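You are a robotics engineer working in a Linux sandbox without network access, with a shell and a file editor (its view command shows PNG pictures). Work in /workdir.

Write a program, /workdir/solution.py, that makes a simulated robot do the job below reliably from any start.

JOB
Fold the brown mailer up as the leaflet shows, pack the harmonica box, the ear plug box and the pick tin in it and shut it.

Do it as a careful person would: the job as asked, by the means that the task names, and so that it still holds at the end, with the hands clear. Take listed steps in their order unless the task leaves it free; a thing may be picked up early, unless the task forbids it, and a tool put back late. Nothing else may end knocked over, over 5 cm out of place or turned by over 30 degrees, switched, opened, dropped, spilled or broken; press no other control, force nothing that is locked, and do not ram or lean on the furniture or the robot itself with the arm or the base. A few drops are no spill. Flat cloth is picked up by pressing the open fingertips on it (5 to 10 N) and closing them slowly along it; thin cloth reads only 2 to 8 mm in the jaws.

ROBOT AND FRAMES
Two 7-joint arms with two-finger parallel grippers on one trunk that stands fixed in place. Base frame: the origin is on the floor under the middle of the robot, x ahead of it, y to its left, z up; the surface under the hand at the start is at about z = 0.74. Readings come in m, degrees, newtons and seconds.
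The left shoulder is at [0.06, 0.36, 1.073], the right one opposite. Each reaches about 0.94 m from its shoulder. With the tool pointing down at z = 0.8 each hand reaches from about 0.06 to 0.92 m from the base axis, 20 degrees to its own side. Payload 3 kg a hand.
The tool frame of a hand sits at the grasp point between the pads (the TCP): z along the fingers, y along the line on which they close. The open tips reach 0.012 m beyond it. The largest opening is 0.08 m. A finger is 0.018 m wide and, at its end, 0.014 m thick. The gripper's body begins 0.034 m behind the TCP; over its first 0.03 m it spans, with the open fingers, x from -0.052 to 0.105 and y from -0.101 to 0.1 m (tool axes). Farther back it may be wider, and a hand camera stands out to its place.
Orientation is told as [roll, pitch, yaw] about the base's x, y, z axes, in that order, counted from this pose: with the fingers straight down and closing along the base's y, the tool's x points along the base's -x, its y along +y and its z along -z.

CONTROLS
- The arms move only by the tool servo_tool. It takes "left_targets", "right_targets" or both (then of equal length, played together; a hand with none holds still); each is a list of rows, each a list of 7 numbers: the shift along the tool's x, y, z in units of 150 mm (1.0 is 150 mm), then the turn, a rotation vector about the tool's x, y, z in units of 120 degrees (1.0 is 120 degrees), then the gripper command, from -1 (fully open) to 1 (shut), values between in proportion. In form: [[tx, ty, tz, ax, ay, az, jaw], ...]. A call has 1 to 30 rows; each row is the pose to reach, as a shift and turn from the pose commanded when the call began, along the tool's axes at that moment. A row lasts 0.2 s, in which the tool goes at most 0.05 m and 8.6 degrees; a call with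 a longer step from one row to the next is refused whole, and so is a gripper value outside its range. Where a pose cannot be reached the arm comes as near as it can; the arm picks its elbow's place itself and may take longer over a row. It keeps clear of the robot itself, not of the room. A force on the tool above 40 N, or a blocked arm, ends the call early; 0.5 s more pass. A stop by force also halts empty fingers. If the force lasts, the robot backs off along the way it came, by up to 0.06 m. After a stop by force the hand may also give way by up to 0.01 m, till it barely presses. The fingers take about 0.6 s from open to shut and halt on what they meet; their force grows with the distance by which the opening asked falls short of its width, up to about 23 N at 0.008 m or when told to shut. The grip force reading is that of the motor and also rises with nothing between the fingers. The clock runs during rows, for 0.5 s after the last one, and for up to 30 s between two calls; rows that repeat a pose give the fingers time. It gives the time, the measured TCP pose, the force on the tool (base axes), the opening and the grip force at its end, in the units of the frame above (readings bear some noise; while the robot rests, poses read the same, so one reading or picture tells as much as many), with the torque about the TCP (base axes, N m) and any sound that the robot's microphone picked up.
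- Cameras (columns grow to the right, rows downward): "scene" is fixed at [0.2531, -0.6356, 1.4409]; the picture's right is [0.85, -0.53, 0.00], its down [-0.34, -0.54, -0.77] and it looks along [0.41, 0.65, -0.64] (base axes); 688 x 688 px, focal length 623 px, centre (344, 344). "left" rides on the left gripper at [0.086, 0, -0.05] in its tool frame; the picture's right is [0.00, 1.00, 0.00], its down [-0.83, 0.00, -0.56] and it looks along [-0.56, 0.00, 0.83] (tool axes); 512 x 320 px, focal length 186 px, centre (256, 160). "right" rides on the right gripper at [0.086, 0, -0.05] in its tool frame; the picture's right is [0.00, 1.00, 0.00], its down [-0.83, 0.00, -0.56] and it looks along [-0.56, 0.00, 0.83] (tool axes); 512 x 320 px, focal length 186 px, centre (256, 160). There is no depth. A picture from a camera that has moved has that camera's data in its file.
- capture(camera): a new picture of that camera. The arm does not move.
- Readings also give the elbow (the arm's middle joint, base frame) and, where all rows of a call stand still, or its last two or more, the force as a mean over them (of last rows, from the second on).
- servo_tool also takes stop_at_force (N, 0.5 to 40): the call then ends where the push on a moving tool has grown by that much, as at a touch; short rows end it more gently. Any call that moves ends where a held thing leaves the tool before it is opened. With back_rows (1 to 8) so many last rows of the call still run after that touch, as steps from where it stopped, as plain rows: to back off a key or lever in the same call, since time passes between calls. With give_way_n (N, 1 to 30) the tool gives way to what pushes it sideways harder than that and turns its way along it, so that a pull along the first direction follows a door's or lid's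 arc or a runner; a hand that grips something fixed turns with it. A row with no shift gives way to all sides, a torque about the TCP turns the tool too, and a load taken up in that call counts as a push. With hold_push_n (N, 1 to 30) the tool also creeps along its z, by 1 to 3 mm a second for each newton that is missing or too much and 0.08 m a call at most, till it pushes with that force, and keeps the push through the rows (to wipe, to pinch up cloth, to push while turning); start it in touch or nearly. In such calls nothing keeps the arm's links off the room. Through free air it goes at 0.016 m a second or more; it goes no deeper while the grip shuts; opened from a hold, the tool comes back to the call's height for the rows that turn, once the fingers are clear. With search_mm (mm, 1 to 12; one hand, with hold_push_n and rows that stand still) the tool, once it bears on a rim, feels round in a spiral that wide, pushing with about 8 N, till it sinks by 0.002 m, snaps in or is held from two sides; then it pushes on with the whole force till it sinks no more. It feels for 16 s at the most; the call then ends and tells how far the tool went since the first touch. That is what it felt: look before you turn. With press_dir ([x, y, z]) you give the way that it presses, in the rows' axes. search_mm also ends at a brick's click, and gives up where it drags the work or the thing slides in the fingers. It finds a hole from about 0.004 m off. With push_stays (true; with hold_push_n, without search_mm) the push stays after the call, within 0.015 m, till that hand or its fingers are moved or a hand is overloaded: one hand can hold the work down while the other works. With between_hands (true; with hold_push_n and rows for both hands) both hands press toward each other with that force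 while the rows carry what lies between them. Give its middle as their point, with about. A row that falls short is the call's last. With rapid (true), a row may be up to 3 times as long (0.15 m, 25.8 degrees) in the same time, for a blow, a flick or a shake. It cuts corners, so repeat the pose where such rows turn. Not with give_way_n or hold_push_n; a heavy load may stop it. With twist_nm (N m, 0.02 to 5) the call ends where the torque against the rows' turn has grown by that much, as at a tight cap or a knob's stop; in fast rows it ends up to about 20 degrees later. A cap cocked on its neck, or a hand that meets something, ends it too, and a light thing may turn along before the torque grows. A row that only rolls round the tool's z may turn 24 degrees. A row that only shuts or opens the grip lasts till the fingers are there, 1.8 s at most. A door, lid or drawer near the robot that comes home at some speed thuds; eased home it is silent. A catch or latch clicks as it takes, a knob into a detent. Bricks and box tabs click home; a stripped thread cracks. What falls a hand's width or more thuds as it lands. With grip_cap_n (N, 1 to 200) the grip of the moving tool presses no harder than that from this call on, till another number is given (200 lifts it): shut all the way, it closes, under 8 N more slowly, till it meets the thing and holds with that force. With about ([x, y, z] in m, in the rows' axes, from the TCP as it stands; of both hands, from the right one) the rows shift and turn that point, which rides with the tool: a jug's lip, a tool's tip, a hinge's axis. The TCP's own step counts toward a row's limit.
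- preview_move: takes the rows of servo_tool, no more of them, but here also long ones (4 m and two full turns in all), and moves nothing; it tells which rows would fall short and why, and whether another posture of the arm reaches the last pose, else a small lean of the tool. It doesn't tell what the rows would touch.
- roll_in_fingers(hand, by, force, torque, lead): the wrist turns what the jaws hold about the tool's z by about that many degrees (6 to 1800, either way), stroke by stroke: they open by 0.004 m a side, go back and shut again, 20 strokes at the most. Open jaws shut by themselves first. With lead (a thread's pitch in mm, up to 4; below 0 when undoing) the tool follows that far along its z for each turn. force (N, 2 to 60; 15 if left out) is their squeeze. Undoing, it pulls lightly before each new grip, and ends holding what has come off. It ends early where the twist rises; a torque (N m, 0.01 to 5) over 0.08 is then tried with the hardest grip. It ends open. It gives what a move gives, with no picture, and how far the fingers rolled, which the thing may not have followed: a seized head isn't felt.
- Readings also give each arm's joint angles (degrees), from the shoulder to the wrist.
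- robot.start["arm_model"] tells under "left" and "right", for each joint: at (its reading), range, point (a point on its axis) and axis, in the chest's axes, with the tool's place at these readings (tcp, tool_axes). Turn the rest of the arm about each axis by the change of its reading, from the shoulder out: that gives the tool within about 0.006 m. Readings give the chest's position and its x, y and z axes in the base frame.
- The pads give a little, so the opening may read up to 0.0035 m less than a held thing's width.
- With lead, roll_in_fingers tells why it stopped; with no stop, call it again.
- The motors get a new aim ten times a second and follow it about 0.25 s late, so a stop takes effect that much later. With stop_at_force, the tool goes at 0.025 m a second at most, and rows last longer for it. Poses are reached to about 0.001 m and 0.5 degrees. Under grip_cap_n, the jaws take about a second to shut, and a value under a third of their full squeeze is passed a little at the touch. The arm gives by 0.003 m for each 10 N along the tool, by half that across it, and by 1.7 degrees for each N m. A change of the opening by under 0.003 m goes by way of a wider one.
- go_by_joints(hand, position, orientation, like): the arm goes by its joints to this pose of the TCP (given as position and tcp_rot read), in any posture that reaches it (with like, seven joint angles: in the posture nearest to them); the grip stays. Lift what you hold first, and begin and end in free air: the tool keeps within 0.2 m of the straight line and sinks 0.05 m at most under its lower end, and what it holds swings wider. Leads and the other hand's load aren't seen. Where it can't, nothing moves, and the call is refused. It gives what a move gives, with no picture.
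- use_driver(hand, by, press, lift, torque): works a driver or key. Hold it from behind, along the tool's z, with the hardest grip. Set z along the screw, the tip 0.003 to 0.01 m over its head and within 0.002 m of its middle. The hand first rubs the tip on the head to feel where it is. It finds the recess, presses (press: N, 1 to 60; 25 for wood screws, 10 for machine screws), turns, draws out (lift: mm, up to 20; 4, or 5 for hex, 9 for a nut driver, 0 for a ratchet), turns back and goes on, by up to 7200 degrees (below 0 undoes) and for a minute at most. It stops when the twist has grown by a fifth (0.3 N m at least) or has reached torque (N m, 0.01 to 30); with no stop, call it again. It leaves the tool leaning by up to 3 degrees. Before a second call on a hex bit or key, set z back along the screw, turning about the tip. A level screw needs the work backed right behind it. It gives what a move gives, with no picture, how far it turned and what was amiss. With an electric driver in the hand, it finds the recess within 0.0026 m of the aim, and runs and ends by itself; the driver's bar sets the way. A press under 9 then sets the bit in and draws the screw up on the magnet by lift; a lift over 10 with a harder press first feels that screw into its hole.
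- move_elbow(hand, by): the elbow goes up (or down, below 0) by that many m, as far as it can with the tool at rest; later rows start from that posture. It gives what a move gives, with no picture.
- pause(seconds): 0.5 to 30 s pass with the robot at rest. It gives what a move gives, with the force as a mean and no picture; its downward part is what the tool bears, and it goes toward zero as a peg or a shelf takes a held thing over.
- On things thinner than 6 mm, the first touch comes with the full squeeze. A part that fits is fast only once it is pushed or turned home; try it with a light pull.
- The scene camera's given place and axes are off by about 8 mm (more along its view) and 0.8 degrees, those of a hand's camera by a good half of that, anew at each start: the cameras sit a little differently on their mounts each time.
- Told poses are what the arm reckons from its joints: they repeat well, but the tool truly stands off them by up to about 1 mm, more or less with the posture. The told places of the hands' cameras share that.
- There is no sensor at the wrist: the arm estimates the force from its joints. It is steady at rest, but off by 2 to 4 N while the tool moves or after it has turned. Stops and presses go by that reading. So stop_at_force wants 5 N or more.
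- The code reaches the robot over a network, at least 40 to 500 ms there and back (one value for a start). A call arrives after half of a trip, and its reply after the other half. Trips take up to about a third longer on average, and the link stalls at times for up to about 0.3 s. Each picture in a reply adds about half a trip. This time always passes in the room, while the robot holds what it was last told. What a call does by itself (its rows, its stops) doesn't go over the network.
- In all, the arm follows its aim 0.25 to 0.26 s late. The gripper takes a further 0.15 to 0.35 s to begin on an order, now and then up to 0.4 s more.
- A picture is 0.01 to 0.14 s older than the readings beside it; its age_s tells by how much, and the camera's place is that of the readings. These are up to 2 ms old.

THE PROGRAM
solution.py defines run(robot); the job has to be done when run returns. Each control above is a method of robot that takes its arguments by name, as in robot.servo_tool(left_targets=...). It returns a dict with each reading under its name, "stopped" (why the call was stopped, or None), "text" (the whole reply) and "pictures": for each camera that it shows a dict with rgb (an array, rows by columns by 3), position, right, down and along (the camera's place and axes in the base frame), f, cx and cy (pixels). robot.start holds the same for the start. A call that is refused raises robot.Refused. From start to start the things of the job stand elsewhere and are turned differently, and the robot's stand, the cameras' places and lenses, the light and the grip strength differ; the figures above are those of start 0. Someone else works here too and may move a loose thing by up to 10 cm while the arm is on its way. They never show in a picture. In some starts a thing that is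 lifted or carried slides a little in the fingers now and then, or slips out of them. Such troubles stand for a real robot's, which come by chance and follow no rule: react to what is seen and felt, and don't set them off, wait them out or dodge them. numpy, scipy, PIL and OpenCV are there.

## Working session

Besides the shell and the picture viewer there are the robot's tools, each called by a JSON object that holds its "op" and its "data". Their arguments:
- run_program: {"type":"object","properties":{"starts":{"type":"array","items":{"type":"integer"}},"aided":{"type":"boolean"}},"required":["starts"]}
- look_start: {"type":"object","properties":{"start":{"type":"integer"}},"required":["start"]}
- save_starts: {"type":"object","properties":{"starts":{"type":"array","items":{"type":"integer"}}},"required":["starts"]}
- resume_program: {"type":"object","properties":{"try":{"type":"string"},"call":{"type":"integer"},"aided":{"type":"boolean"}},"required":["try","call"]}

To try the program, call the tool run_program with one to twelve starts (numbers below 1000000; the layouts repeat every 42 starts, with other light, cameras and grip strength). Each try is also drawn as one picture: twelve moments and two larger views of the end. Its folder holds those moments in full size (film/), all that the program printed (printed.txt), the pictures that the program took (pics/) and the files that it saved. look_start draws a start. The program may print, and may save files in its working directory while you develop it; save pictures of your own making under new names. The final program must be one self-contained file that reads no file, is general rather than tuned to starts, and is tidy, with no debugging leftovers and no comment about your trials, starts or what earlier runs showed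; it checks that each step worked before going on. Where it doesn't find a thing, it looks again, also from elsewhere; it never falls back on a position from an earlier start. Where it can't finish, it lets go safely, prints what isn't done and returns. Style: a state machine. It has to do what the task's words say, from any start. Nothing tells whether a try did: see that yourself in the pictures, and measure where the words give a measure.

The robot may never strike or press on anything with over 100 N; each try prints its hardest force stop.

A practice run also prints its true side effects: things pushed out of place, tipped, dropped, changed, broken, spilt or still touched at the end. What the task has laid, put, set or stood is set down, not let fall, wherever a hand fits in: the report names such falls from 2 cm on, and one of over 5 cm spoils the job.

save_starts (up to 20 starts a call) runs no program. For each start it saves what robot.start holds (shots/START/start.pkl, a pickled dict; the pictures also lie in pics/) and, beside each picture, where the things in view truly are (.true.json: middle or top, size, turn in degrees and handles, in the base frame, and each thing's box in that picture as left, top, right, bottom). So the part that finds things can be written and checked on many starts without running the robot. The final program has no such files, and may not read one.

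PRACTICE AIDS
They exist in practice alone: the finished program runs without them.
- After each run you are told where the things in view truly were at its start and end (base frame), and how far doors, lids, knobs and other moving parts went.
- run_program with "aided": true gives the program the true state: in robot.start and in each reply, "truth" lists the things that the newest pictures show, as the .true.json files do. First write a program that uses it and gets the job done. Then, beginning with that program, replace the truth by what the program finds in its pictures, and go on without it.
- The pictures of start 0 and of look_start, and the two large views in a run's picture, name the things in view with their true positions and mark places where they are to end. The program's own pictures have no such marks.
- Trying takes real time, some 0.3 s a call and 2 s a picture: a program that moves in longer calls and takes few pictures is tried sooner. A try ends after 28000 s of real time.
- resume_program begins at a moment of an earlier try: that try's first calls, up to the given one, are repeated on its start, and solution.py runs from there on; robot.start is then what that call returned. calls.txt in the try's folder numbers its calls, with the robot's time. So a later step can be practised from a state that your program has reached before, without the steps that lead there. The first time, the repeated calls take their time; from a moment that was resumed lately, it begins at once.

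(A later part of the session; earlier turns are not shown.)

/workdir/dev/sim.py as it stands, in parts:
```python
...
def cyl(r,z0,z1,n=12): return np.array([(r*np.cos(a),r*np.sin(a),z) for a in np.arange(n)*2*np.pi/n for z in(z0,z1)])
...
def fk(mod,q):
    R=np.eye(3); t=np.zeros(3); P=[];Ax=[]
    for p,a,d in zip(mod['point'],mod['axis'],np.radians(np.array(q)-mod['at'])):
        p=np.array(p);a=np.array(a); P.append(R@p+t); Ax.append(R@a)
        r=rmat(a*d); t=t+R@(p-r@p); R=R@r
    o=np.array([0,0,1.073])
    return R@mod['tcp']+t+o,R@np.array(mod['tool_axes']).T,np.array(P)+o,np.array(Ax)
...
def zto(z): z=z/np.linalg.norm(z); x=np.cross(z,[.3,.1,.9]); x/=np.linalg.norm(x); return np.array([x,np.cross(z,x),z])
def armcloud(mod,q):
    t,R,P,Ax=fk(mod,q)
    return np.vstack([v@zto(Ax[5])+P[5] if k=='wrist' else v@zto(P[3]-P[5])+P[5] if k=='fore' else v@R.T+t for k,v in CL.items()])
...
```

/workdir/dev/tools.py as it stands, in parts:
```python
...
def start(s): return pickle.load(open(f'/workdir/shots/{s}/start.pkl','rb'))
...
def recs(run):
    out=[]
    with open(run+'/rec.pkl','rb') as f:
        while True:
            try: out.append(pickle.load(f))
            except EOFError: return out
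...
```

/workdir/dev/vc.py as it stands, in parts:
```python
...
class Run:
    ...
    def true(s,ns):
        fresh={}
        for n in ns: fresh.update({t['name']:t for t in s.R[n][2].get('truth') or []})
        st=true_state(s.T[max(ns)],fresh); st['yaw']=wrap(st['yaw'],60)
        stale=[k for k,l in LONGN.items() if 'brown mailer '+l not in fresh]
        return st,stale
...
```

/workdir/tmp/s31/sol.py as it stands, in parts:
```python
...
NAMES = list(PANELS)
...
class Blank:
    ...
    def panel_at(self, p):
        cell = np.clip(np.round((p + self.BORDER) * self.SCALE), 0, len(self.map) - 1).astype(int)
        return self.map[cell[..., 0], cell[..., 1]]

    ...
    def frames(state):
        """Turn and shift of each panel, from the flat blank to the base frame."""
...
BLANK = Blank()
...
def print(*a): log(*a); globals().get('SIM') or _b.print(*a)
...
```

```bash
cd /workdir && ls runs/056_start48 runs/056_start48/film; dev/py - <<'E'
from tools import *
for s in (48,68,51):
    R=recs(f'runs/056_start{s}')
    for n in (52,55,56):
        r=R[n][2]; print(s,n,R[n][0],*[f"{k}={r[k]}" for k in r if 'joint' in k or 'force' in k and 'grasp' not in k or k.endswith('_position') or 'elbow' in k]); 
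        if r['stopped']: print(r['text'][:600])
E
for s in 45 47 51 68; do sed -n '/-- 7 /,/-- 8 /p' runs/056_start$s/log.txt | cut -c1-150 | grep -E '7\.[5-8]'; done
```

```text
runs/056_start48:
calls.txt
film
film.png
log.txt
pics
printed.txt
rec.pkl
solution.py
state.pkl
vis.pkl

runs/056_start48/film:
00_0s.png
01_26s.png
02_45s.png
03_73s.png
04_95s.png
05_128s.png
06_162s.png
07_226s.png
08_273s.png
09_345s.png
10_404s.png
11_491s.png
48 52 servo_tool left_position=[0.6915, 0.2293, 0.8701] left_wrist_force=[-3.5, -1.3, 2.1] left_joint angles=[-9.8, 34.7, 12.1, 107.9, 66.8, 53.1, 48.1] left_elbow=[0.3059, 0.3851, 1.2869] right_position=[0.4869, -0.0354, 0.7565] right_wrist_force=[-1.9, -2.2, 22.9] right_joint angles=[-95.4, -45.3, 135.7, 124.1, 75.6, 37.1, -107.3] right_elbow=[0.1419, -0.1002, 1.253] right joints allow a turn about the tool's z of=[220.0, -110.0]
48 55 servo_tool left_position=[0.4576, 0.2219, 0.9187] left_wrist_force=[-3.8, 1.3, 4.6] left_joint angles=[-11.0, -2.7, 14.6, 153.6, 82.1, 54.2, 35.1] left_elbow=[0.1281, 0.352, 1.3922] right_position=[0.4863, -0.0355, 0.7565] right_wrist_force=[-1.7, -0.9, 1.0] right_joint angles=[-95.2, -45.2, 135.5, 124.2, 75.2, 37.3, -108.0] right_elbow=[0.1409, -0.1, 1.254] left joints allow a turn about the tool's z of=[240.0, -80.0]
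t: 149.0
left_position: [0.4576, 0.2219, 0.9187]
left_tcp_rot: [-0.8, 54.9, 98.6]
left_wrist_force: [-3.8, 1.3, 4.6]
left_moment: [0.24, -0.1, 0.14]
left_grip_width: 0.0
left_grasp_force: 20.8
left_joint angles: [-11.0, -2.7, 14.6, 153.6, 82.1, 54.2, 35.1]
left_elbow: [0.1281, 0.352, 1.3922]
right_position: [0.4863, -0.0355, 0.7565]
right_tcp_rot: [0.0, -9.7, 91.4]
right_wrist_force: [-1.7, -0.9, 1.0]
right_moment: [0.17, 0.04, 0.03]
right_grip_width: 0.0562
right_grasp_force: 0.6
right_joint angles: [-95.2, -45.2, 135.5, 124.2, 75.2, 37.3, -108.0]
right_elbow: [0.1409, -0.1, 1.254]
left joint
48 56 servo_tool left_position=[0.3987, 0.218, 0.8777] left_wrist_force=[-2.9, 0.9, 3.8] left_joint angles=[-9.9, -2.2, 15.1, 161.4, 89.1, 53.0, 25.5] left_elbow=[0.13, 0.3501, 1.392] right_position=[0.4863, -0.0353, 0.7561] right_wrist_force=[-0.6, -1.9, 23.1] right_joint angles=[-95.2, -45.3, 135.6, 124.2, 75.8, 37.2, -108.0] right_elbow=[0.142, -0.1001, 1.2531] left joints allow a turn about the tool's z of=[230.0, -90.0] right joints allow a turn about the tool's z of=[220.0, -110.0]
68 52 servo_tool left_position=[0.6818, 0.291, 0.8699] left_wrist_force=[5.1, 3.2, 2.8] left_joint angles=[-14.4, 33.9, 9.9, 108.6, 63.1, 58.3, 46.3] left_elbow=[0.3, 0.407, 1.29] right_position=[0.4741, 0.0294, 0.7563] right_wrist_force=[-0.8, -3.0, 21.1] right_joint angles=[-87.2, -51.7, 131.5, 118.3, 78.5, 41.9, -99.6] right_elbow=[0.108, -0.076, 1.2261] right joints allow a turn about the tool's z of=[220.0, -110.0]
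68 55 servo_tool left_position=[0.3895, 0.2856, 0.8782] left_wrist_force=[7.0, 3.0, 1.4] left_joint angles=[-17.4, -2.7, 8.5, 161.9, 74.8, 58.4, 24.7] left_elbow=[0.127, 0.3679, 1.392] right_position=[0.4741, 0.0294, 0.7563] right_wrist_force=[-0.3, -2.7, 21.0] right_joint angles=[-87.2, -51.7, 131.5, 118.3, 78.5, 41.9, -99.6] right_elbow=[0.108, -0.076, 1.2261] left joints allow a turn about the tool's z of=[230.0, -90.0]
68 56 pause left_position=[0.3895, 0.2856, 0.8783] left_wrist_force=[6.3, 2.8, 1.8] left_mean force=[6.34, 2.8, 1.69] left_joint angles=[-17.4, -2.7, 8.5, 161.9, 74.7, 58.4, 24.8] left_elbow=[0.127, 0.3679, 1.392] right_position=[0.4741, 0.0294, 0.7563] right_wrist_force=[-0.3, -2.5, 21.0] right_mean force=[-0.29, -2.52, 20.93] right_joint angles=[-87.2, -51.7, 131.5, 118.3, 78.5, 41.9, -99.6] right_elbow=[0.108, -0.076, 1.2261]
51 52 servo_tool left_position=[0.7433, 0.3194, 0.871] left_wrist_force=[3.0, -1.1, -0.5] left_joint angles=[-14.7, 42.7, 8.3, 93.2, 58.9, 62.6, 52.1] left_elbow=[0.3281, 0.418, 1.2501] right_position=[0.5382, 0.0554, 0.7561] right_wrist_force=[-2.9, -4.8, 18.8] right_joint angles=[-97.8, -55.9, 135.2, 104.9, 70.2, 44.3, -94.0] right_elbow=[0.1578, -0.0757, 1.202] right joints allow a turn about the tool's z of=[210.0, -120.0]
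51 55 servo_tool left_position=[0.4457, 0.3087, 0.8785] left_wrist_force=[3.3, -0.1, 2.3] left_joint angles=[-19.2, 4.7, 7.7, 152.2, 71.6, 58.9, 27.4] left_elbow=[0.1651, 0.3849, 1.3811] right_position=[0.5383, 0.0554, 0.7561] right_wrist_force=[-3.8, -3.9, 18.6] right_joint angles=[-97.8, -55.9, 135.2, 104.9, 70.2, 44.4, -94.0] right_elbow=[0.1569, -0.0758, 1.202] left joints allow a turn about the tool's z of=[230.0, -90.0]
51 56 pause left_position=[0.4456, 0.3087, 0.8788] left_wrist_force=[3.1, -1.0, 1.4] left_mean force=[3.56, -0.87, 1.7] left_joint angles=[-19.1, 4.6, 7.7, 152.2, 71.5, 58.9, 27.5] left_elbow=[0.164, 0.3849, 1.3811] right_position=[0.5383, 0.0555, 0.7561] right_wrist_force=[-4.0, -4.6, 19.3] right_mean force=[-4.1, -4.54, 19.37] right_joint angles=[-97.8, -55.9, 135.2, 104.9, 70.2, 44.4, -94.0] right_elbow=[0.158, -0.076, 1.202]
  7.5 #52 t=127 l0 R56[2 -3 19]  | 487 335 -2 2
  7.6 #55 t=134 L0 r56[2 -4 20] LID=8 | 487 335 -2 0
  7.7 #56 t=138 l0 r56[3 -3 20] 
  7.8 #57 t=142 L0 r56[3 -3 20] BW=73
  7.5 #87 t=195 l0 R56[2 -3 20]  | 473 353 -1 3
  7.6 #90 t=202 L0 r56[2 -3 20] LID=8 | 473 353 -1 0
  7.7 #91 t=206 l0 r56[2 -3 20] 
  7.8 #92 t=210 L0 r56[1 -4 21] BW=73
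  7.5 #52 t=127 l0 R56[-3 -5 19]  | 534 245 -1 2
  7.6 #55 t=134 L0 r56[-4 -4 19] LID=10 | 534 245 -1 0
  7.7 #56 t=138 l0 r56[-4 -5 19] 
  7.8 #57 t=143 L0 r56[-4 -6 20] BW=74
  7.5 #52 t=125 l0 R56[-1 -3 21] BW=40 | 474 220 -1 3
  7.6 #55 t=133 L0[7 3 1] r56[-0 -3 21] LID=9 | 473 220 -1 0
  7.7 #56 t=136 l0[6 3 2] r56[-0 -2 21] 
  7.8 #57 t=141 L0 r56[-0 -4 21] BW=74
```

```bash
cd /workdir && cat dev/sim.py | cut -c1-260
```

```text
"""My own rough stand-in for the robot, for planning motions."""
import numpy as np, mujoco, cv2, sys, pickle
from scipy.spatial.transform import Rotation as Rot
from scipy.spatial import ConvexHull
sys.path.insert(0,'/workdir/dev')
import tools
R0=np.diag([-1.,1.,-1.])
def rmat(v): return Rot.from_rotvec(v).as_matrix()
def rvec(R): return Rot.from_matrix(R).as_rotvec()
def rect(x0,x1,y0,y1): return [(x0,y0),(x1,y0),(x1,y1),(x0,y1)]
# name: parent, pivot, axis, crease length, outline
PAN={'base':(None,(0,0),None,0,rect(-49,49,-88.2,88.2)),
 'FW':('base',(-49,0),(0,1,0),170,rect(-123,-49,-86,86)),
 'BW':('base',(49,0),(0,-1,0),170,rect(49,122.1,-86,86)),
 'LID':('BW',(122.1,0),(0,-1,0),154,rect(122.1,216.6,-78,78)),
 'TF':('LID',(216.6,0),(0,-1,0),144,[(216.6,-72),(257,-72),(275,-65),(282,-47),(282,47),(275,65),(257,72),(216.6,72)])}
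for n,s in(('L',1),('R',-1)):
    m=lambda P,sx=1:[(sx*x,s*y) for x,y in P]
    ear=[(52.5,84.8),(119.5,84.8),(119,104),(104,129),(56,129),(52.5,125)]
    PAN[n+'FE']=('FW',(-86,s*84.8),(s,0,0),67,m(ear,-1))
    PAN[n+'BE']=('BW',(86,s*84.8),(s,0,0),67,m(ear))
    PAN[n+'O']=('base',(0,s*88.2),(s,0,0),100,m(rect(-50.5,50.5,88.2,161.3)))
    PAN[n+'T']=(n+'O',(0,s*161.3),(s,0,0),101,m(rect(-46,46,161.3,168.1)))
    PAN[n+'I']=(n+'T',(0,s*168.1),(s,0,0),92,m([(-46,168.1),(46,168.1),(43,239.3),(-43,239.3)]))
    PAN[n+'W']=('LID',(168,s*77.2),(s,0,0),84,m([(126,77.2),(209,77.2),(186,140.5),(165,140.5),(146,121),(133,100)]))
LONG={'FW':'front wall','BW':'back wall','LID':'lid','TF':'tuck flap'}
for n,w in(('L','left'),('R','right')):
    LONG.update({n+'FE':w+' front ear',n+'BE':w+' back ear',n+'O':w+' outer wall',n+'T':w+' wall top',n+'I':w+' inner wall',n+'W':w+' lid wing'})
def slab(P,t=1.5): return np.array([(x,y,z) for x,y in P for z in(-t,t)],float)
def stack(L): return np.array([(sx*x,y,z) for z,x,y0,y1 in L for sx in(-1,1) for y in(y0,y1)],float)
def cyl(r,z0,z1,n=12): return np.array([(r*np.cos(a),r*np.sin(a),z) for a in np.arange(n)*2*np.pi/n for z in(z0,z1)])
def box(c,h,R=np.eye(3)): return np.array([(a,b,d) for a in(-1,1) for b in(-1,1) for d in(-1,1)])*h@R.T+c
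Rs=rmat([0,np.radians(55),0])
HAND={'body':stack([(-34,17,-92,92),(-40,21,-101,100),(-85,26,-103,100),(-104,31,-96,70)]),'l7':cyl(44,-108,-290),
 'pilot':stack([(-108,22,-88,0),(-140,22,-88,0)]),
 'blk':box([-40,0,-65],[12,16,21]),'cam':box([86,0,-50],[14,14,14],Rs),'stalk':box([52,0,-74],[5,5,35],Rs)}
FING={'tip':stack([(12,8.7,0,13.5),(-6,8.8,0,14.5)]),'root':stack([(-6,8.8,8,14.5),(-27,10.5,17,26),(-36,10.5,17,26)])}
ITEMS={'harmonica box':(106,32,22,.05,(40,70,170)),'ear plug box':(68,48,18,.02,(40,150,70)),'pick tin':(61,37,17,.02,(200,40,40))}
class Refused(Exception): pass
def fk(mod,q):
    R=np.eye(3); t=np.zeros(3); P=[];Ax=[]
    for p,a,d in zip(mod['point'],mod['axis'],np.radians(np.array(q)-mod['at'])):
        p=np.array(p);a=np.array(a); P.append(R@p+t); Ax.append(R@a)
        r=rmat(a*d); t=t+R@(p-r@p); R=R@r
    o=np.array([0,0,1.073])
    return R@mod['tcp']+t+o,R@np.array(mod['tool_axes']).T,np.array(P)+o,np.array(Ax)
def ik(mod,q,p,R):
    rg=np.array(mod['range']); q=np.array(q,float); mid=rg.mean(1); hw=(rg[:,1]-rg[:,0])/2
    for it in range(40):
        t,Rc,P,Ax=fk(mod,q); e=np.r_[p-t,0.3*rvec(R@Rc.T)]
        if it>1 and np.abs(e).max()<3e-4: break
        J=np.vstack([np.cross(Ax,t-P).T,0.3*Ax.T]); Ji=J.T@np.linalg.inv(J@J.T+1e-4*np.eye(6))
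        g=-np.sign(q-mid)*np.radians(np.maximum(0,np.abs(q-mid)-hw+20))*.12*(it<1)
        if it<1 and mod['point'][1][1]>0: g[2]-=np.radians(np.clip(q[2]-5,-8,8))*.3
        q=np.clip(q+np.clip(np.degrees(Ji@e+(np.eye(7)-Ji@J)@g),-12,12),rg[:,0],rg[:,1])
    return q,np.linalg.norm(e)
from scipy.spatial import cKDTree
def cloud(V,step):
    H=ConvexHull(V); out=[]
    for a,b,c in V[H.simplices]:
        n=int(max(np.linalg.norm(a-b),np.linalg.norm(a-c),np.linalg.norm(b-c))/step)+1
        out+=[a+(b-a)*i/n+(c-a)*j/n for i in range(n+1) for j in range(n+1-i)]
    out=np.array(out); return out[np.unique(np.round(out/step),axis=0,return_index=True)[1]]/1000
CL={k:cloud(V,14) for k,V in {**HAND,'tip':box([0,0,-11],[9,20,23]),'wrist':cyl(52,-125,50),'fore':cyl(55,0,390)}.items()}; CN=np.concatenate([[k]*len(v) for k,v in CL.items()])
def zto(z): z=z/np.linalg.norm(z); x=np.cross(z,[.3,.1,.9]); x/=np.linalg.norm(x); return np.array([x,np.cross(z,x),z])
def armcloud(mod,q):
    t,R,P,Ax=fk(mod,q)
    return np.vstack([v@zto(Ax[5])+P[5] if k=='wrist' else v@zto(P[3]-P[5])+P[5] if k=='fore' else v@R.T+t for k,v in CL.items()])
def clearance(mod,q):
    a,b=armcloud(mod['left'],q['left']),armcloud(mod['right'],q['right']); d,j=cKDTree(a).query(b,distance_upper_bound=.06); i=d.argmin()
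    return (d[i]*1000,CN[j[i]]+'/'+CN[i]) if d[i]<1 else (60,'')
class Sim:
    Refused=Refused
    def __init__(s,start=1,pose=None,mu_f=0.6,mu_c=0.5,mu_t=0.55,kk=1.0,angles=None,lock=(),items=True,noslip=3):
        T=tools.truth(start); st=tools.start(start); s.mod=st['arm_model']; s.kk=kk
        s.meshes={}; s.col={}
        def geom(name,V,col,cls,mass=None):
            s.meshes[name]=V/1000; s.col[name]=col
            return f'<geom name="{name}" type="mesh" mesh="{name}" class="{cls}"'+(f' mass="{mass}"' if mass else '')+'/>'
        def body(n):
            par,pv,ax,L,P=PAN[n]; V=slab(P)-[*pv,0]
            g=geom(n,V,(190,145,95),'card',max(ConvexHull(P).volume*0.5e-6,5e-4))+''.join(body(k) for k in PAN if PAN[k][0]==n)
            if par is None: return g
            d=(np.array(pv)-PAN[par][1])/1000
            return f'<body name="{n}" pos="{d[0]} {d[1]} 0"><joint name="{n}" axis="{ax[0]} {ax[1]} {ax[2]}" range="-160 160" damping="{L*3e-5}" armature="2e-5" frictionloss="{L*5e-5}"/>{g}</body>'
        if pose is None: pose=(*T['brown mailer']['centre'][:2],T['brown mailer']['yaw']+90)
        sh=np.array(T.get('folded blue baby shirt',{'centre':[.545,-.295,.77]})['centre']); s.off=off=sh-[.545,-.295,.77]+{8:(-.05,0,0),16:(-.05,.05,0),18:(-.05,.05,0),25:(.1,.05,0),33:(0,.1,0),38:(-.05,0,0)}.get(start,0)
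        if start==34: T.update({'ear plug box':dict(centre=[.36,-.05],yaw=70),'pick tin':dict(centre=[.58,.02],yaw=120)})
        x=f'<body name="base" pos="{pose[0]} {pose[1]} 0.7415" euler="0 0 {pose[2]}"><freejoint name="base"/>{body("base")}</body>'
        s.boxes={}
        def sbox(n,c,h,col,cls='table',e=''):
            s.boxes[n]=np.array(h); s.col[n]=col
            return f'<geom name="{n}" type="box" pos="{c[0]} {c[1]} {c[2]}" size="{h[0]} {h[1]} {h[2]}" class="{cls}" {e}/>'
        x+='<geom name="table" type="plane" pos="0 0 0.74" size="2 2 .1" class="table"/>'
        x+=sbox('tabletop',off+[.655,-.3,.72],[.3,.73,.0195],(225,195,130),e='contype="0" conaffinity="0"')
        x+=sbox('shirts',off+[.55,-.295,.76],[.093,.083,.02],(70,120,170))+sbox('leaflet',off+[.775,-.225,.873],[.004,.21,.15],(230,230,230),e='euler="0 28 0"')
        x+=sbox('roomwall',off+[1.0,0,1.2],[.02,1,.46],None)
        for n,(a,b,c,m,col) in ITEMS.items():
            if items and n in T:
                t=T[n]; x+=f'<body name="{n}" pos="{t["centre"][0]} {t["centre"][1]} {0.74+c/2000}" euler="0 0 {t["yaw"]}"><freejoint name="{n}"/>'+sbox(n,[0,0,0],np.array([a,b,c])/2000,col,'card',f'mass="{m}"')+'</body>'
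        eq=''
        for h in('left','right'):
            H=h[0]; p=st[h+'_position']
            x+=f'<body name="{h}" pos="{p[0]} {p[1]} {p[2]}" quat="0 0 1 0" gravcomp="1"><freejoint name="{h}"/><inertial pos="0 0 0" mass="3" diaginertia=".03 .03 .03"/>'
            for k,V in HAND.items(): x+=geom(H+'.'+k,V,(50,50,50) if k in('cam','stalk','blk') else (225,225,240) if h=='left' else (240,225,225),'hand')
            for sg,f in((1,'p'),(-1,'m')):
                x+=f'<body name="{H}{f}" gravcomp="1"><joint name="{H}{f}" type="slide" axis="0 {sg} 0" range="0 0.0402" damping="60" armature="0.3"/>'+''.join(geom(f'{H}.{k}{f}',V*[1,sg,1],(60,60,60) if k=='tip' else (170,170,170),'finger',.01) for k,V in FIN
            x+='</body>'; eq+=f'<joint joint1="{H}p" joint2="{H}m" solref="0.004 1"/>'
            x+=f'<body name="{H}w" mocap="true" pos="0 {2 if H=="l" else -2} 2">'+geom(H+'.wrist',cyl(52,-125,50),(200,200,200),'arm'+H)+'</body>'
            x+=f'<body name="{H}f" mocap="true" pos="1 {2 if H=="l" else -2} 2">'+geom(H+'.fore',cyl(55,0,390),(200,200,200),'arm'+H)+'</body>'
        ex=''.join(f'<exclude body1="{a}" body2="{b}"/>' for h in('left','right') for a,b in((h[0]+'p',h[0]+'m'),(h,h[0]+'w'),(h,h[0]+'f')))
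        xml=f'''<mujoco><option timestep="0.002" integrator="implicitfast" cone="elliptic" impratio="5" noslip_iterations="{noslip}"/>
<default><geom solref="0.005 1" solimp="0.97 0.995 0.001"/><default class="card"><geom friction="{mu_c}"/></default><default class="table"><geom friction="{mu_t}" priority="1"/></default>
<default class="hand"><geom friction="0.6" priority="2"/></default><default class="arml"><geom friction="0.6"/></default><default class="armr"><geom friction="0.6"/></default><default class="finger"><geom friction="{mu_f}" priority="2"/></default></default>
<asset>{''.join(f'<mesh name="{n}" vertex="{" ".join("%.5f"%v for v in V.ravel())}"/>' for n,V in s.meshes.items())}</asset>
<worldbody>{x}</worldbody><contact>{ex}</contact><equality>{eq}{''.join(f'<connect name="{n}lock" body1="{n}I" body2="base" anchor="0 {sg*.073} 0" active="false" solref="0.02 1"/>' for n,sg in(("L",1),("R",-1)))}</equality></mujoco>'''
        s.m=m=mujoco.MjModel.from_xml_string(xml); s.d=d=mujoco.MjData(m)
        for n,sg in(('L',1),('R',-1)): m.eq_data[m.eq(n+'lock').id,3:6]=[0,sg*.0814,0]
        s.names=[n for n in PAN if n!='base']; s.jid=[m.joint(n).id for n in s.names]; s.qa=m.jnt_qposadr[s.jid]; s.L=np.array([PAN[n][3] for n in s.names]); s.mx=np.zeros(16); s.rest=np.zeros(16)
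        for n,v in (angles or {}).items():
            i=s.names.index(n); v=v if isinstance(v,tuple) else (v,v/.6+14); d.qpos[s.qa[i]]=np.radians(v[0]); s.mx[i]=v[1]; s.rest[i]=.59*max(0,v[1]-14)
        for n in lock: d.eq_active[m.eq(n+'lock').id]=1
        s.cmd={h:[np.array(st[h+'_position']),R0.copy(),0.08] for h in('left','right')}; s.q={h:np.array(s.mod[h]['at']) for h in s.cmd}; s.cap={h:23 for h in s.cmd}
        s.F={h:np.zeros(3) for h in s.cmd}; s.con={}; s.near=(60,''); s.sound=[]; s.frames=[]; s.fast=1; s.path=[]; s.stage=''; s.home=None
        s.hid={h:(m.body(h).id,m.jnt_dofadr[m.joint(h).id],m.jnt_qposadr[m.joint(h[0]+'p').id],m.jnt_dofadr[m.joint(h[0]+'p').id]) for h in s.cmd}
        for h,(b,v,_,_) in s.hid.items(): m.dof_damping[v:v+3]=130; m.dof_damping[v+3:v+6]=2
        s.gn=[m.geom(i).name for i in range(m.ngeom)]
        mujoco.mj_forward(m,d); s.play({},0.3); s.con={}; s.start=s.reply(); s.start['arm_model']=s.mod
    def play(s,tg,dur):
        m,d=s.m,s.d; n=max(1,int(round(dur/0.004))); a={h:[c[0].copy(),c[1].copy(),c[2]] for h,c in s.cmd.items()}
        qs={}; dq=np.zeros(3); f6=np.zeros(6)
        for h in s.cmd:
            t=tg.get(h,a[h]); q0=np.roll(Rot.from_matrix(a[h][1]).as_quat(),1); q1=np.roll(Rot.from_matrix(t[1]).as_quat(),1)
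            qs[h]=(a[h][0],t[0]-a[h][0],q0,q1*np.sign(q0@q1)-q0,t[2]); s.cmd[h]=list(t)
            if h in tg or d.time==0:
                s.q[h],e=ik(s.mod[h],s.q[h],t[0],t[1])
                if e>2e-3: s.con[(h,'UNREACH')]=max(s.con.get((h,'UNREACH'),0),e*1000)
                _,_,P,Ax=fk(s.mod[h],s.q[h])
                for k,z in(('w',Ax[5]),('f',P[3]-P[5])):
                    i=m.body(h[0]+k).mocapid[0]; d.mocap_pos[i]=P[5]; mujoco.mju_quatZ2Vec(d.mocap_quat[i],z/np.linalg.norm(z))
        if tg:
            s.path.append((s.stage,{h:(c[0].copy(),c[1].copy()) for h,c in s.cmd.items()},s.home)); s.home=None
            for h in tg:
                if s.q[h][5]<8: s.con[(h,'J6LOW')]=max(s.con.get((h,'J6LOW'),0),10-s.q[h][5])
        if tg: s.near=min(s.near,clearance(s.mod,s.q))
        for i in range(n):
            u=(i+1)/n
            for h,(p0,dp,q0,dqq,g) in qs.items():
                b,v,fq,fv=s.hid[h]; R=d.xmat[b].reshape(3,3); e=p0+dp*u-d.xpos[b]; z=R[:,2]
                F=e*[2000,1500,2700]; s.F[h]=-F+130*d.qvel[v:v+3]; q=q0+dqq*u; mujoco.mju_normalize4(q); mujoco.mju_subQuat(dq,q,d.xquat[b])
                d.qfrc_applied[v:v+3]=F; d.qfrc_applied[v+3:v+6]=34*dq
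                d.qfrc_applied[fv:fv+2]=min(23,max(-s.cap[h],2900*((g if g>1e-4 else -.008)-d.qpos[fq]-d.qpos[fq+1])))
                m.dof_damping[fv:fv+2]=max(60,abs(d.qfrc_applied[fv])/0.067)
            if i%5==0:
                th=np.degrees(d.qpos[s.qa]); s.mx=np.maximum(s.mx,th)
                s.mx=np.maximum(s.mx,-th); rg=14+.41*np.maximum(0,s.mx-14); ri=14+.48*np.maximum(0,s.mx-14); s.rest=np.clip(s.rest,th-ri,th+ri)
                d_=.545*th-s.rest; s.rest+=np.where((d_*th>0)&(np.abs(th)>20),d_,0)*.02/3*s.fast
                m.qpos_spring[s.qa]=np.radians(s.rest); m.jnt_stiffness[s.jid]=s.kk*s.L/170*np.interp(s.mx,[14,64,90,150],[.12,.09,.082,.075])/np.radians(rg)
                for k,sg in(('L',1),('R',-1)):
                    e=m.eq(k+'lock').id
                    if not d.eq_active[e]:
                        B=d.body(k+'I'); Z=d.body('base'); tip=(B.xpos+B.xmat.reshape(3,3)[:,1]*sg*.073-Z.xpos)@Z.xmat.reshape(3,3)
                        if tip[1]*sg>.074 and tip[1]*sg<.088 and tip[2]<.007 and max(f[2] for f in s.F.values())>14: d.eq_active[e]=1; s.sound.append('click')
                tot={}
                for j in range(d.ncon):
                    g1,g2=d.contact.geom[j]; k=tuple(sorted((s.gn[g1],s.gn[g2])))
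                    if 'table' in k and '.' not in k[0]: continue
                    mujoco.mj_contactForce(m,d,j,f6); tot[k]=tot.get(k,0)+f6[0]
                for k,f in tot.items(): s.con[k]=max(s.con.get(k,0),f)
            mujoco.mj_step(m,d,2)
    def reply(s,stopped=None):
        d=s.d; r={'stopped':stopped,'text':'t: 0'+('\n'+stopped if stopped else '')+''.join('\nheard: '+x for x in s.sound),'t':d.time,'pictures':{}}
        if s.sound: r['sound']='a click'
        s.sound=[]
        for h,(b,v,fq,fv) in s.hid.items():
            r[h+'_position']=d.xpos[b].round(4).tolist(); r[h+'_tcp_rot']=Rot.from_matrix(d.xmat[b].reshape(3,3)@R0).as_euler('xyz',degrees=True).round(2).tolist()
            r[h+'_wrist_force']=s.F[h].round(1).tolist(); r[h+'_grip_width']=d.qpos[fq]+d.qpos[fq+1]; r[h+'_joint angles']=s.q[h].round(1).tolist(); r[h+'_grasp_force']=max(0,-d.qfrc_applied[fv])
        R=d.body('base').xmat.reshape(3,3)
        T=[{'name':'brown mailer','centre':d.body('base').xpos.tolist(),'yaw':np.degrees(np.arctan2(R[1,0],R[0,0]))-90,'tilt':int(round(np.degrees(np.arccos(min(1,R[2,2])))))}]
        T+=[{'name':'brown mailer '+LONG[n],'now':float(np.degrees(d.qpos[a])),'pivot':d.body(n).xpos.tolist()} for n,a in zip(s.names,s.qa)]
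        for n in ITEMS:
            if n in s.boxes:
                R=d.body(n).xmat.reshape(3,3); T.append({'name':n,'centre':d.body(n).xpos.tolist(),'yaw':np.degrees(np.arctan2(R[1,0],R[0,0])),'tilt':int(round(np.degrees(np.arccos(min(1,R[2,2])))))})
        r['truth']=T; r['contacts']=' '.join(f'{a}~{b}:{f:.0f}' for (a,b),f in s.con.items() if f>(.3 if '.' in a+b else 2) and not ('.tip' in a+b and f>9)); s.con={}
        if s.near[0]<22: r['contacts']+=f' NEAR-{s.near[1]}:{-s.near[0]:.0f}'
        s.near=(60,'')
        return r
    def servo_tool(s,left_targets=None,right_targets=None,stop_at_force=None,grip_cap_n=None):
        P={h:np.array(x) for h,x in(('left',left_targets),('right',right_targets)) if x}; a={h:list(s.cmd[h]) for h in P}; F0=dict(s.F); stop=None
        if grip_cap_n:
            for h in P: s.cap[h]=min(23,grip_cap_n)
        for i in range(len(next(iter(P.values())))):
            tg={h:[a[h][0]+a[h][1]@x[i,:3]*.15,a[h][1]@rmat(np.radians(x[i,3:6]*120)),(1-x[i,6])*.04] for h,x in P.items()}
            mv=max(np.linalg.norm(tg[h][0]-s.cmd[h][0])+np.linalg.norm(rvec(tg[h][1].T@s.cmd[h][1])) for h in P); dg=max(abs(tg[h][2]-s.cmd[h][2]) for h in P)
            s.play(tg,max(0.2,dg/.08*.7) if mv<1e-6 else 0.2)
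            for h in s.cmd:
                if np.linalg.norm(s.F[h])>40 or (stop_at_force and h in P and np.linalg.norm(s.F[h]-F0[h])>stop_at_force): stop=f'stopped in row {i+1} ({h} hand): force; commanded pose'
            if stop:
                for h in P: b=s.hid[h][0]; s.cmd[h][:2]=s.d.xpos[b].copy(),s.d.xmat[b].reshape(3,3).copy()
                break
        s.play({},0.3); return s.reply(stop)
    def dump(s,f): pickle.dump((s.d.qpos.copy(),s.d.eq_active.copy(),s.d.time,s.mx,s.rest,s.cmd,s.q,s.cap,s.d.mocap_pos.copy(),s.d.mocap_quat.copy()),open(f,'wb'))
    def restore(s,f):
        s.d.qpos[:],s.d.eq_active[:],s.d.time,s.mx,s.rest,s.cmd,s.q,s.cap,s.d.mocap_pos[:],s.d.mocap_quat[:]=pickle.load(open(f,'rb'))
        mujoco.mj_forward(s.m,s.d); s.play({},0.1); s.con={}; s.start=s.reply(); s.start['arm_model']=s.mod
    def go_by_joints(s,hand,position,orientation,like):
        p=np.array(position); R=Rot.from_euler('xyz',orientation,degrees=True).as_matrix()@R0; q,e=ik(s.mod[hand],like,p,R); q0=s.q[hand].copy()
        for u in np.linspace(0,1,9)[1:]:
            s.q[hand]=q0+(q-q0)*u; s.play({hand:[*fk(s.mod[hand],s.q[hand])[:2],s.cmd[hand][2]]},.2)
        s.home=hand; s.play({hand:[p,R,s.cmd[hand][2]]},0.4); return s.reply()
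    def pause(s,seconds): s.fast=seconds; s.play({},1); s.fast=1; return s.reply()
    def capture(s,camera): r=s.reply(); r['pictures']={camera:None}; return r
    def polys(s,skip=('fore',)):
        if not hasattr(s,'faces'):
            s.faces={n:(V,faces(V)) for n,V in {**s.meshes,**{n:box([0,0,0],h) for n,h in s.boxes.items()}}.items()}
        out=[]
        for n,(V,F) in s.faces.items():
            if s.col[n] is None or n[2:] in skip: continue
            o=s.d.geom(n) if n in s.boxes else s.d.body(int(s.m.geom(n).bodyid[0])); Wd=V@o.xmat.reshape(3,3).T+o.xpos
            out+=[(Wd[f],s.col[n]) for f in F]
        return out
    def shot(s,label,views=((180,15),(90,10),(215,45)),span=.42,size=330,at=(0,0,.1)):
        B=s.d.body('base'); R=B.xmat.reshape(3,3); a=np.degrees(np.arctan2(R[1,0],R[0,0])); P=s.polys()
        for k,(az,el) in enumerate(views): s.frames.append((render(P,B.xpos+R@at,az+a,el,span,size),label if k==0 else ''))
    def save(s,cols=6,path='/workdir/v/a.png'): tools.sheet([f for f,_ in s.frames],cols,path,[l for _,l in s.frames])
def faces(V):
    H=ConvexHull(V); out=[]; seen=[]
    for e in H.equations:
        if any(np.abs(e-q).max()<1e-5 for q in seen): continue
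        seen.append(e); i=np.where(np.abs(V@e[:3]+e[3])<1e-7)[0]; c=V[i]-V[i].mean(0); u=c[0]; w=np.cross(e[:3],u)
        out.append(i[np.argsort(np.arctan2(c@w,c@u))])
    return out
def render(polys,at,az,el,span,size):
    az,el=np.radians([az,el]); e=np.array([np.cos(az)*np.cos(el),np.sin(az)*np.cos(el),np.sin(el)]); r=np.array([-np.sin(az),np.cos(az),0]); C=np.array([r,np.cross(r,e),-e])
    im=np.full((size,size,3),255,'u1'); zb=np.full((size,size),1e9); Y,X=np.mgrid[:size,:size]
    for P,col in polys:
        Q=(P-at)@C.T*size/span+[size/2,size/2,0]; n=np.cross(Q-Q.mean(0),np.roll(Q,-1,0)-Q.mean(0)).sum(0); n/=np.linalg.norm(n)+1e-12
        if n[2]>-1e-3: continue
        mk=np.zeros((size,size),'u1'); q=np.round(Q[:,:2]).astype('i4'); cv2.fillConvexPoly(mk,q,1); cv2.polylines(mk,[q],True,2); y,x=np.nonzero(mk)
        z=np.clip(Q[0,2]-(n[0]*(x-Q[0,0])+n[1]*(y-Q[0,1]))/n[2],Q[:,2].min(),Q[:,2].max()); ok=z<zb[y,x]; y,x=y[ok],x[ok]; zb[y,x]=z[ok]
        im[y,x]=np.outer(np.where(mk[y,x]==2,.45,1),np.array(col)*(.7+.3*abs(n@[.3,.5,.81])))
    return im
def load(*files):
    g={'__name__':'sol'}; exec(compile(''.join(open('/workdir/dev/'+f).read() for f in files),'sol','exec'),g)
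    import builtins; g['print']=builtins.print; return g

def swivel(mod,q,sd):
    t,R,P,Ax=fk(mod,q); a=P[5]-P[1]; a/=np.linalg.norm(a); e=P[3]-P[1]; up=np.array([0,0,1.])-a*a[2]; up/=np.linalg.norm(up)
    return np.degrees(np.arctan2(sd*e@np.cross(up,a),e@up))
def with_swivel(mod,q,p,R,sd,psi):
    q,_=ik(mod,q,p,R)
    for it in range(200):
        t,Rc,P,Ax=fk(mod,q); n=np.linalg.svd(np.vstack([np.cross(Ax,t-P).T,Ax.T]))[2][-1]; a=swivel(mod,q,sd); d=swivel(mod,q+n,sd)-a
        if abs(a-psi)<.5: break
        q,_=ik(mod,q+n*np.clip((psi-a)/d,-4,4),p,R)
    return q
```

View /workdir/runs/056_start48/film/06_162s.png

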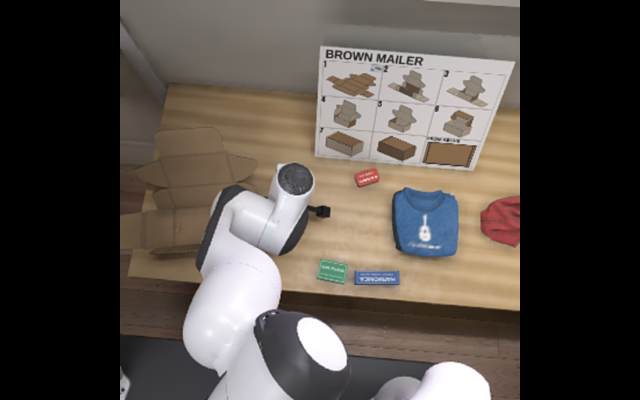

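```bash
cd /workdir && cat > tmp/t5.py <<'E'
from vc import *
import sim
from scipy.spatial import cKDTree
def card(st):
    R,sh=BLANK.frames(st); g=np.mgrid[-130:290:5,-245:246:5].reshape(2,-1).T.astype(float); k=BLANK.panel_at(g); g=g[k<255]; k=k[k<255]
    return np.einsum('nij,nj->ni',R[k],np.c_[g,0*k])+sh[k],k
if __name__=='__main__':
  for name,n in (('45',52),('47',87),('48',52),('51',52),('68',52)):
    r=Run('056_start'+name); mod=r.R[0][2]['arm_model']['right']; q=r.read[n]['right_joint angles']; A=sim.armcloud(mod,q)*1000; st,_=r.true([n]); tree=cKDTree(A); o=[]
    for b in range(70,145,10):
        P,k=card({**st,'back':b,'tilt':0}); d,j=tree.query(P[P[:,2]>770]); i=d.argmin(); o.append(f"{b}:{d[i]:.0f}{sim.CN[j[i]][0]}/{NAMES[k[P[:,2]>770][i]][-4:]}")
    t,R,P,Ax=sim.fk(mod,q)
    print(name,round(st['x']),round(st['y']),*o,(P[5]*1000-(st['x'],st['y'],740)).round(),Ax[5].round(2))
E
dev/py tmp/t5.py
```

```text
45 487 335 70:35b/wing 80:36b/wing 90:29b/wing 100:15b/wing 110:15b/wing 120:16b/wing 130:25b/wing 140:30b/wing [ -83. -238.  217.] [-0.14  0.98  0.17]
47 473 353 70:37b/wing 80:37b/wing 90:27b/wing 100:16b/wing 110:17b/wing 120:17b/wing 130:26b/wing 140:32b/wing [ -80. -244.  217.] [-0.18  0.97  0.17]
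48 481 155 70:36b/wing 80:36b/wing 90:28b/wing 100:15b/wing 110:14b/wing 120:15b/wing 130:24b/wing 140:30b/wing [ -78. -200.  225.] [0.29 0.94 0.16]
51 534 245 70:35b/wing 80:35b/wing 90:28b/wing 100:15b/wing 110:14b/wing 120:15b/wing 130:25b/wing 140:30b/wing [ -84. -220.  220.] [0.06 0.98 0.17]
68 474 220 70:36b/wing 80:37b/wing 90:32b/wing 100:17b/wing 110:15b/wing 120:15b/wing 130:23b/wing 140:27b/wing [ -87. -213.  222.] [0.17 0.97 0.18]
```

```bash
cd /workdir && cat > dev/link5.py <<'E'
from vc import *
import sim
from scipy.spatial import ConvexHull
def card(st):
    R,sh=BLANK.frames(st); g=np.mgrid[-130:290:4,-245:246:4].reshape(2,-1).T.astype(float); k=BLANK.panel_at(g); g=g[k<255]; k=k[k<255]
    return np.einsum('nij,nj->ni',R[k],np.c_[g,0*k])+sh[k],k
def link5(mod,q):
    t,R,P,Ax=sim.fk(mod,q); w=P[5]*1000; a=Ax[5]; f=Ax[4]*np.sign(Ax[4]@(P[3]-P[5]))
    plate=sim.cyl(52,60,125,24)@sim.zto(a); fore=sim.cyl(55,200,265,24)@sim.zto(f)
    return ConvexHull(np.vstack([plate,fore])+w).equations
def dist(E,P): return (P@E[:,:3].T+E[:,3]).max(1)
if __name__=='__main__':
  for name,n in (('45',52),('47',87),('48',52),('51',52),('68',52)):
    r=Run('056_start'+name); mod=r.R[0][2]['arm_model']['right']; q=r.read[n]['right_joint angles']; st,_=r.true([n]); o=[]; E=link5(mod,q)
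    for b in range(70,145,10):
        P,k=card({**st,'back':b,'tilt':0}); d=dist(E,P); i=d.argmin(); o.append(f"{b}:{d[i]:.0f}/{NAMES[k[i]][-4:]}")
    print(name,*o)
E
dev/py dev/link5.py; dev/py - <<'E'
from tools import *
import sim
st=start(1)
for h in('left','right'):
    t,R,P,Ax=sim.fk(st['arm_model'][h],st[h+'_joint angles']); print(h,st[h+'_joint angles'],Ax[5].round(2))
E
```

```text
45 70:122/ ear 80:122/ ear 90:98/flap 100:61/flap 110:34/flap 120:32/flap 130:34/flap 140:55/flap
47 70:123/ ear 80:123/ ear 90:102/flap 100:66/flap 110:38/flap 120:35/flap 130:39/flap 140:55/flap
48 70:94/flap 80:62/flap 90:33/flap 100:20/flap 110:9/flap 120:9/flap 130:44/flap 140:81/flap
51 70:121/ ear 80:104/flap 90:64/flap 100:32/flap 110:23/flap 120:19/flap 130:28/flap 140:65/flap
68 70:122/ ear 80:88/flap 90:52/flap 100:28/flap 110:20/flap 120:13/flap 130:34/flap 140:71/flap
left [2.1, -1.7, 0.5, 122.5, 0.0, 59.2, 2.6] [0.05 1.   0.  ]
right [12.2, 18.3, 5.1, 102.6, -1.8, 59.2, 18.1] [-0.31  0.95  0.  ]
```

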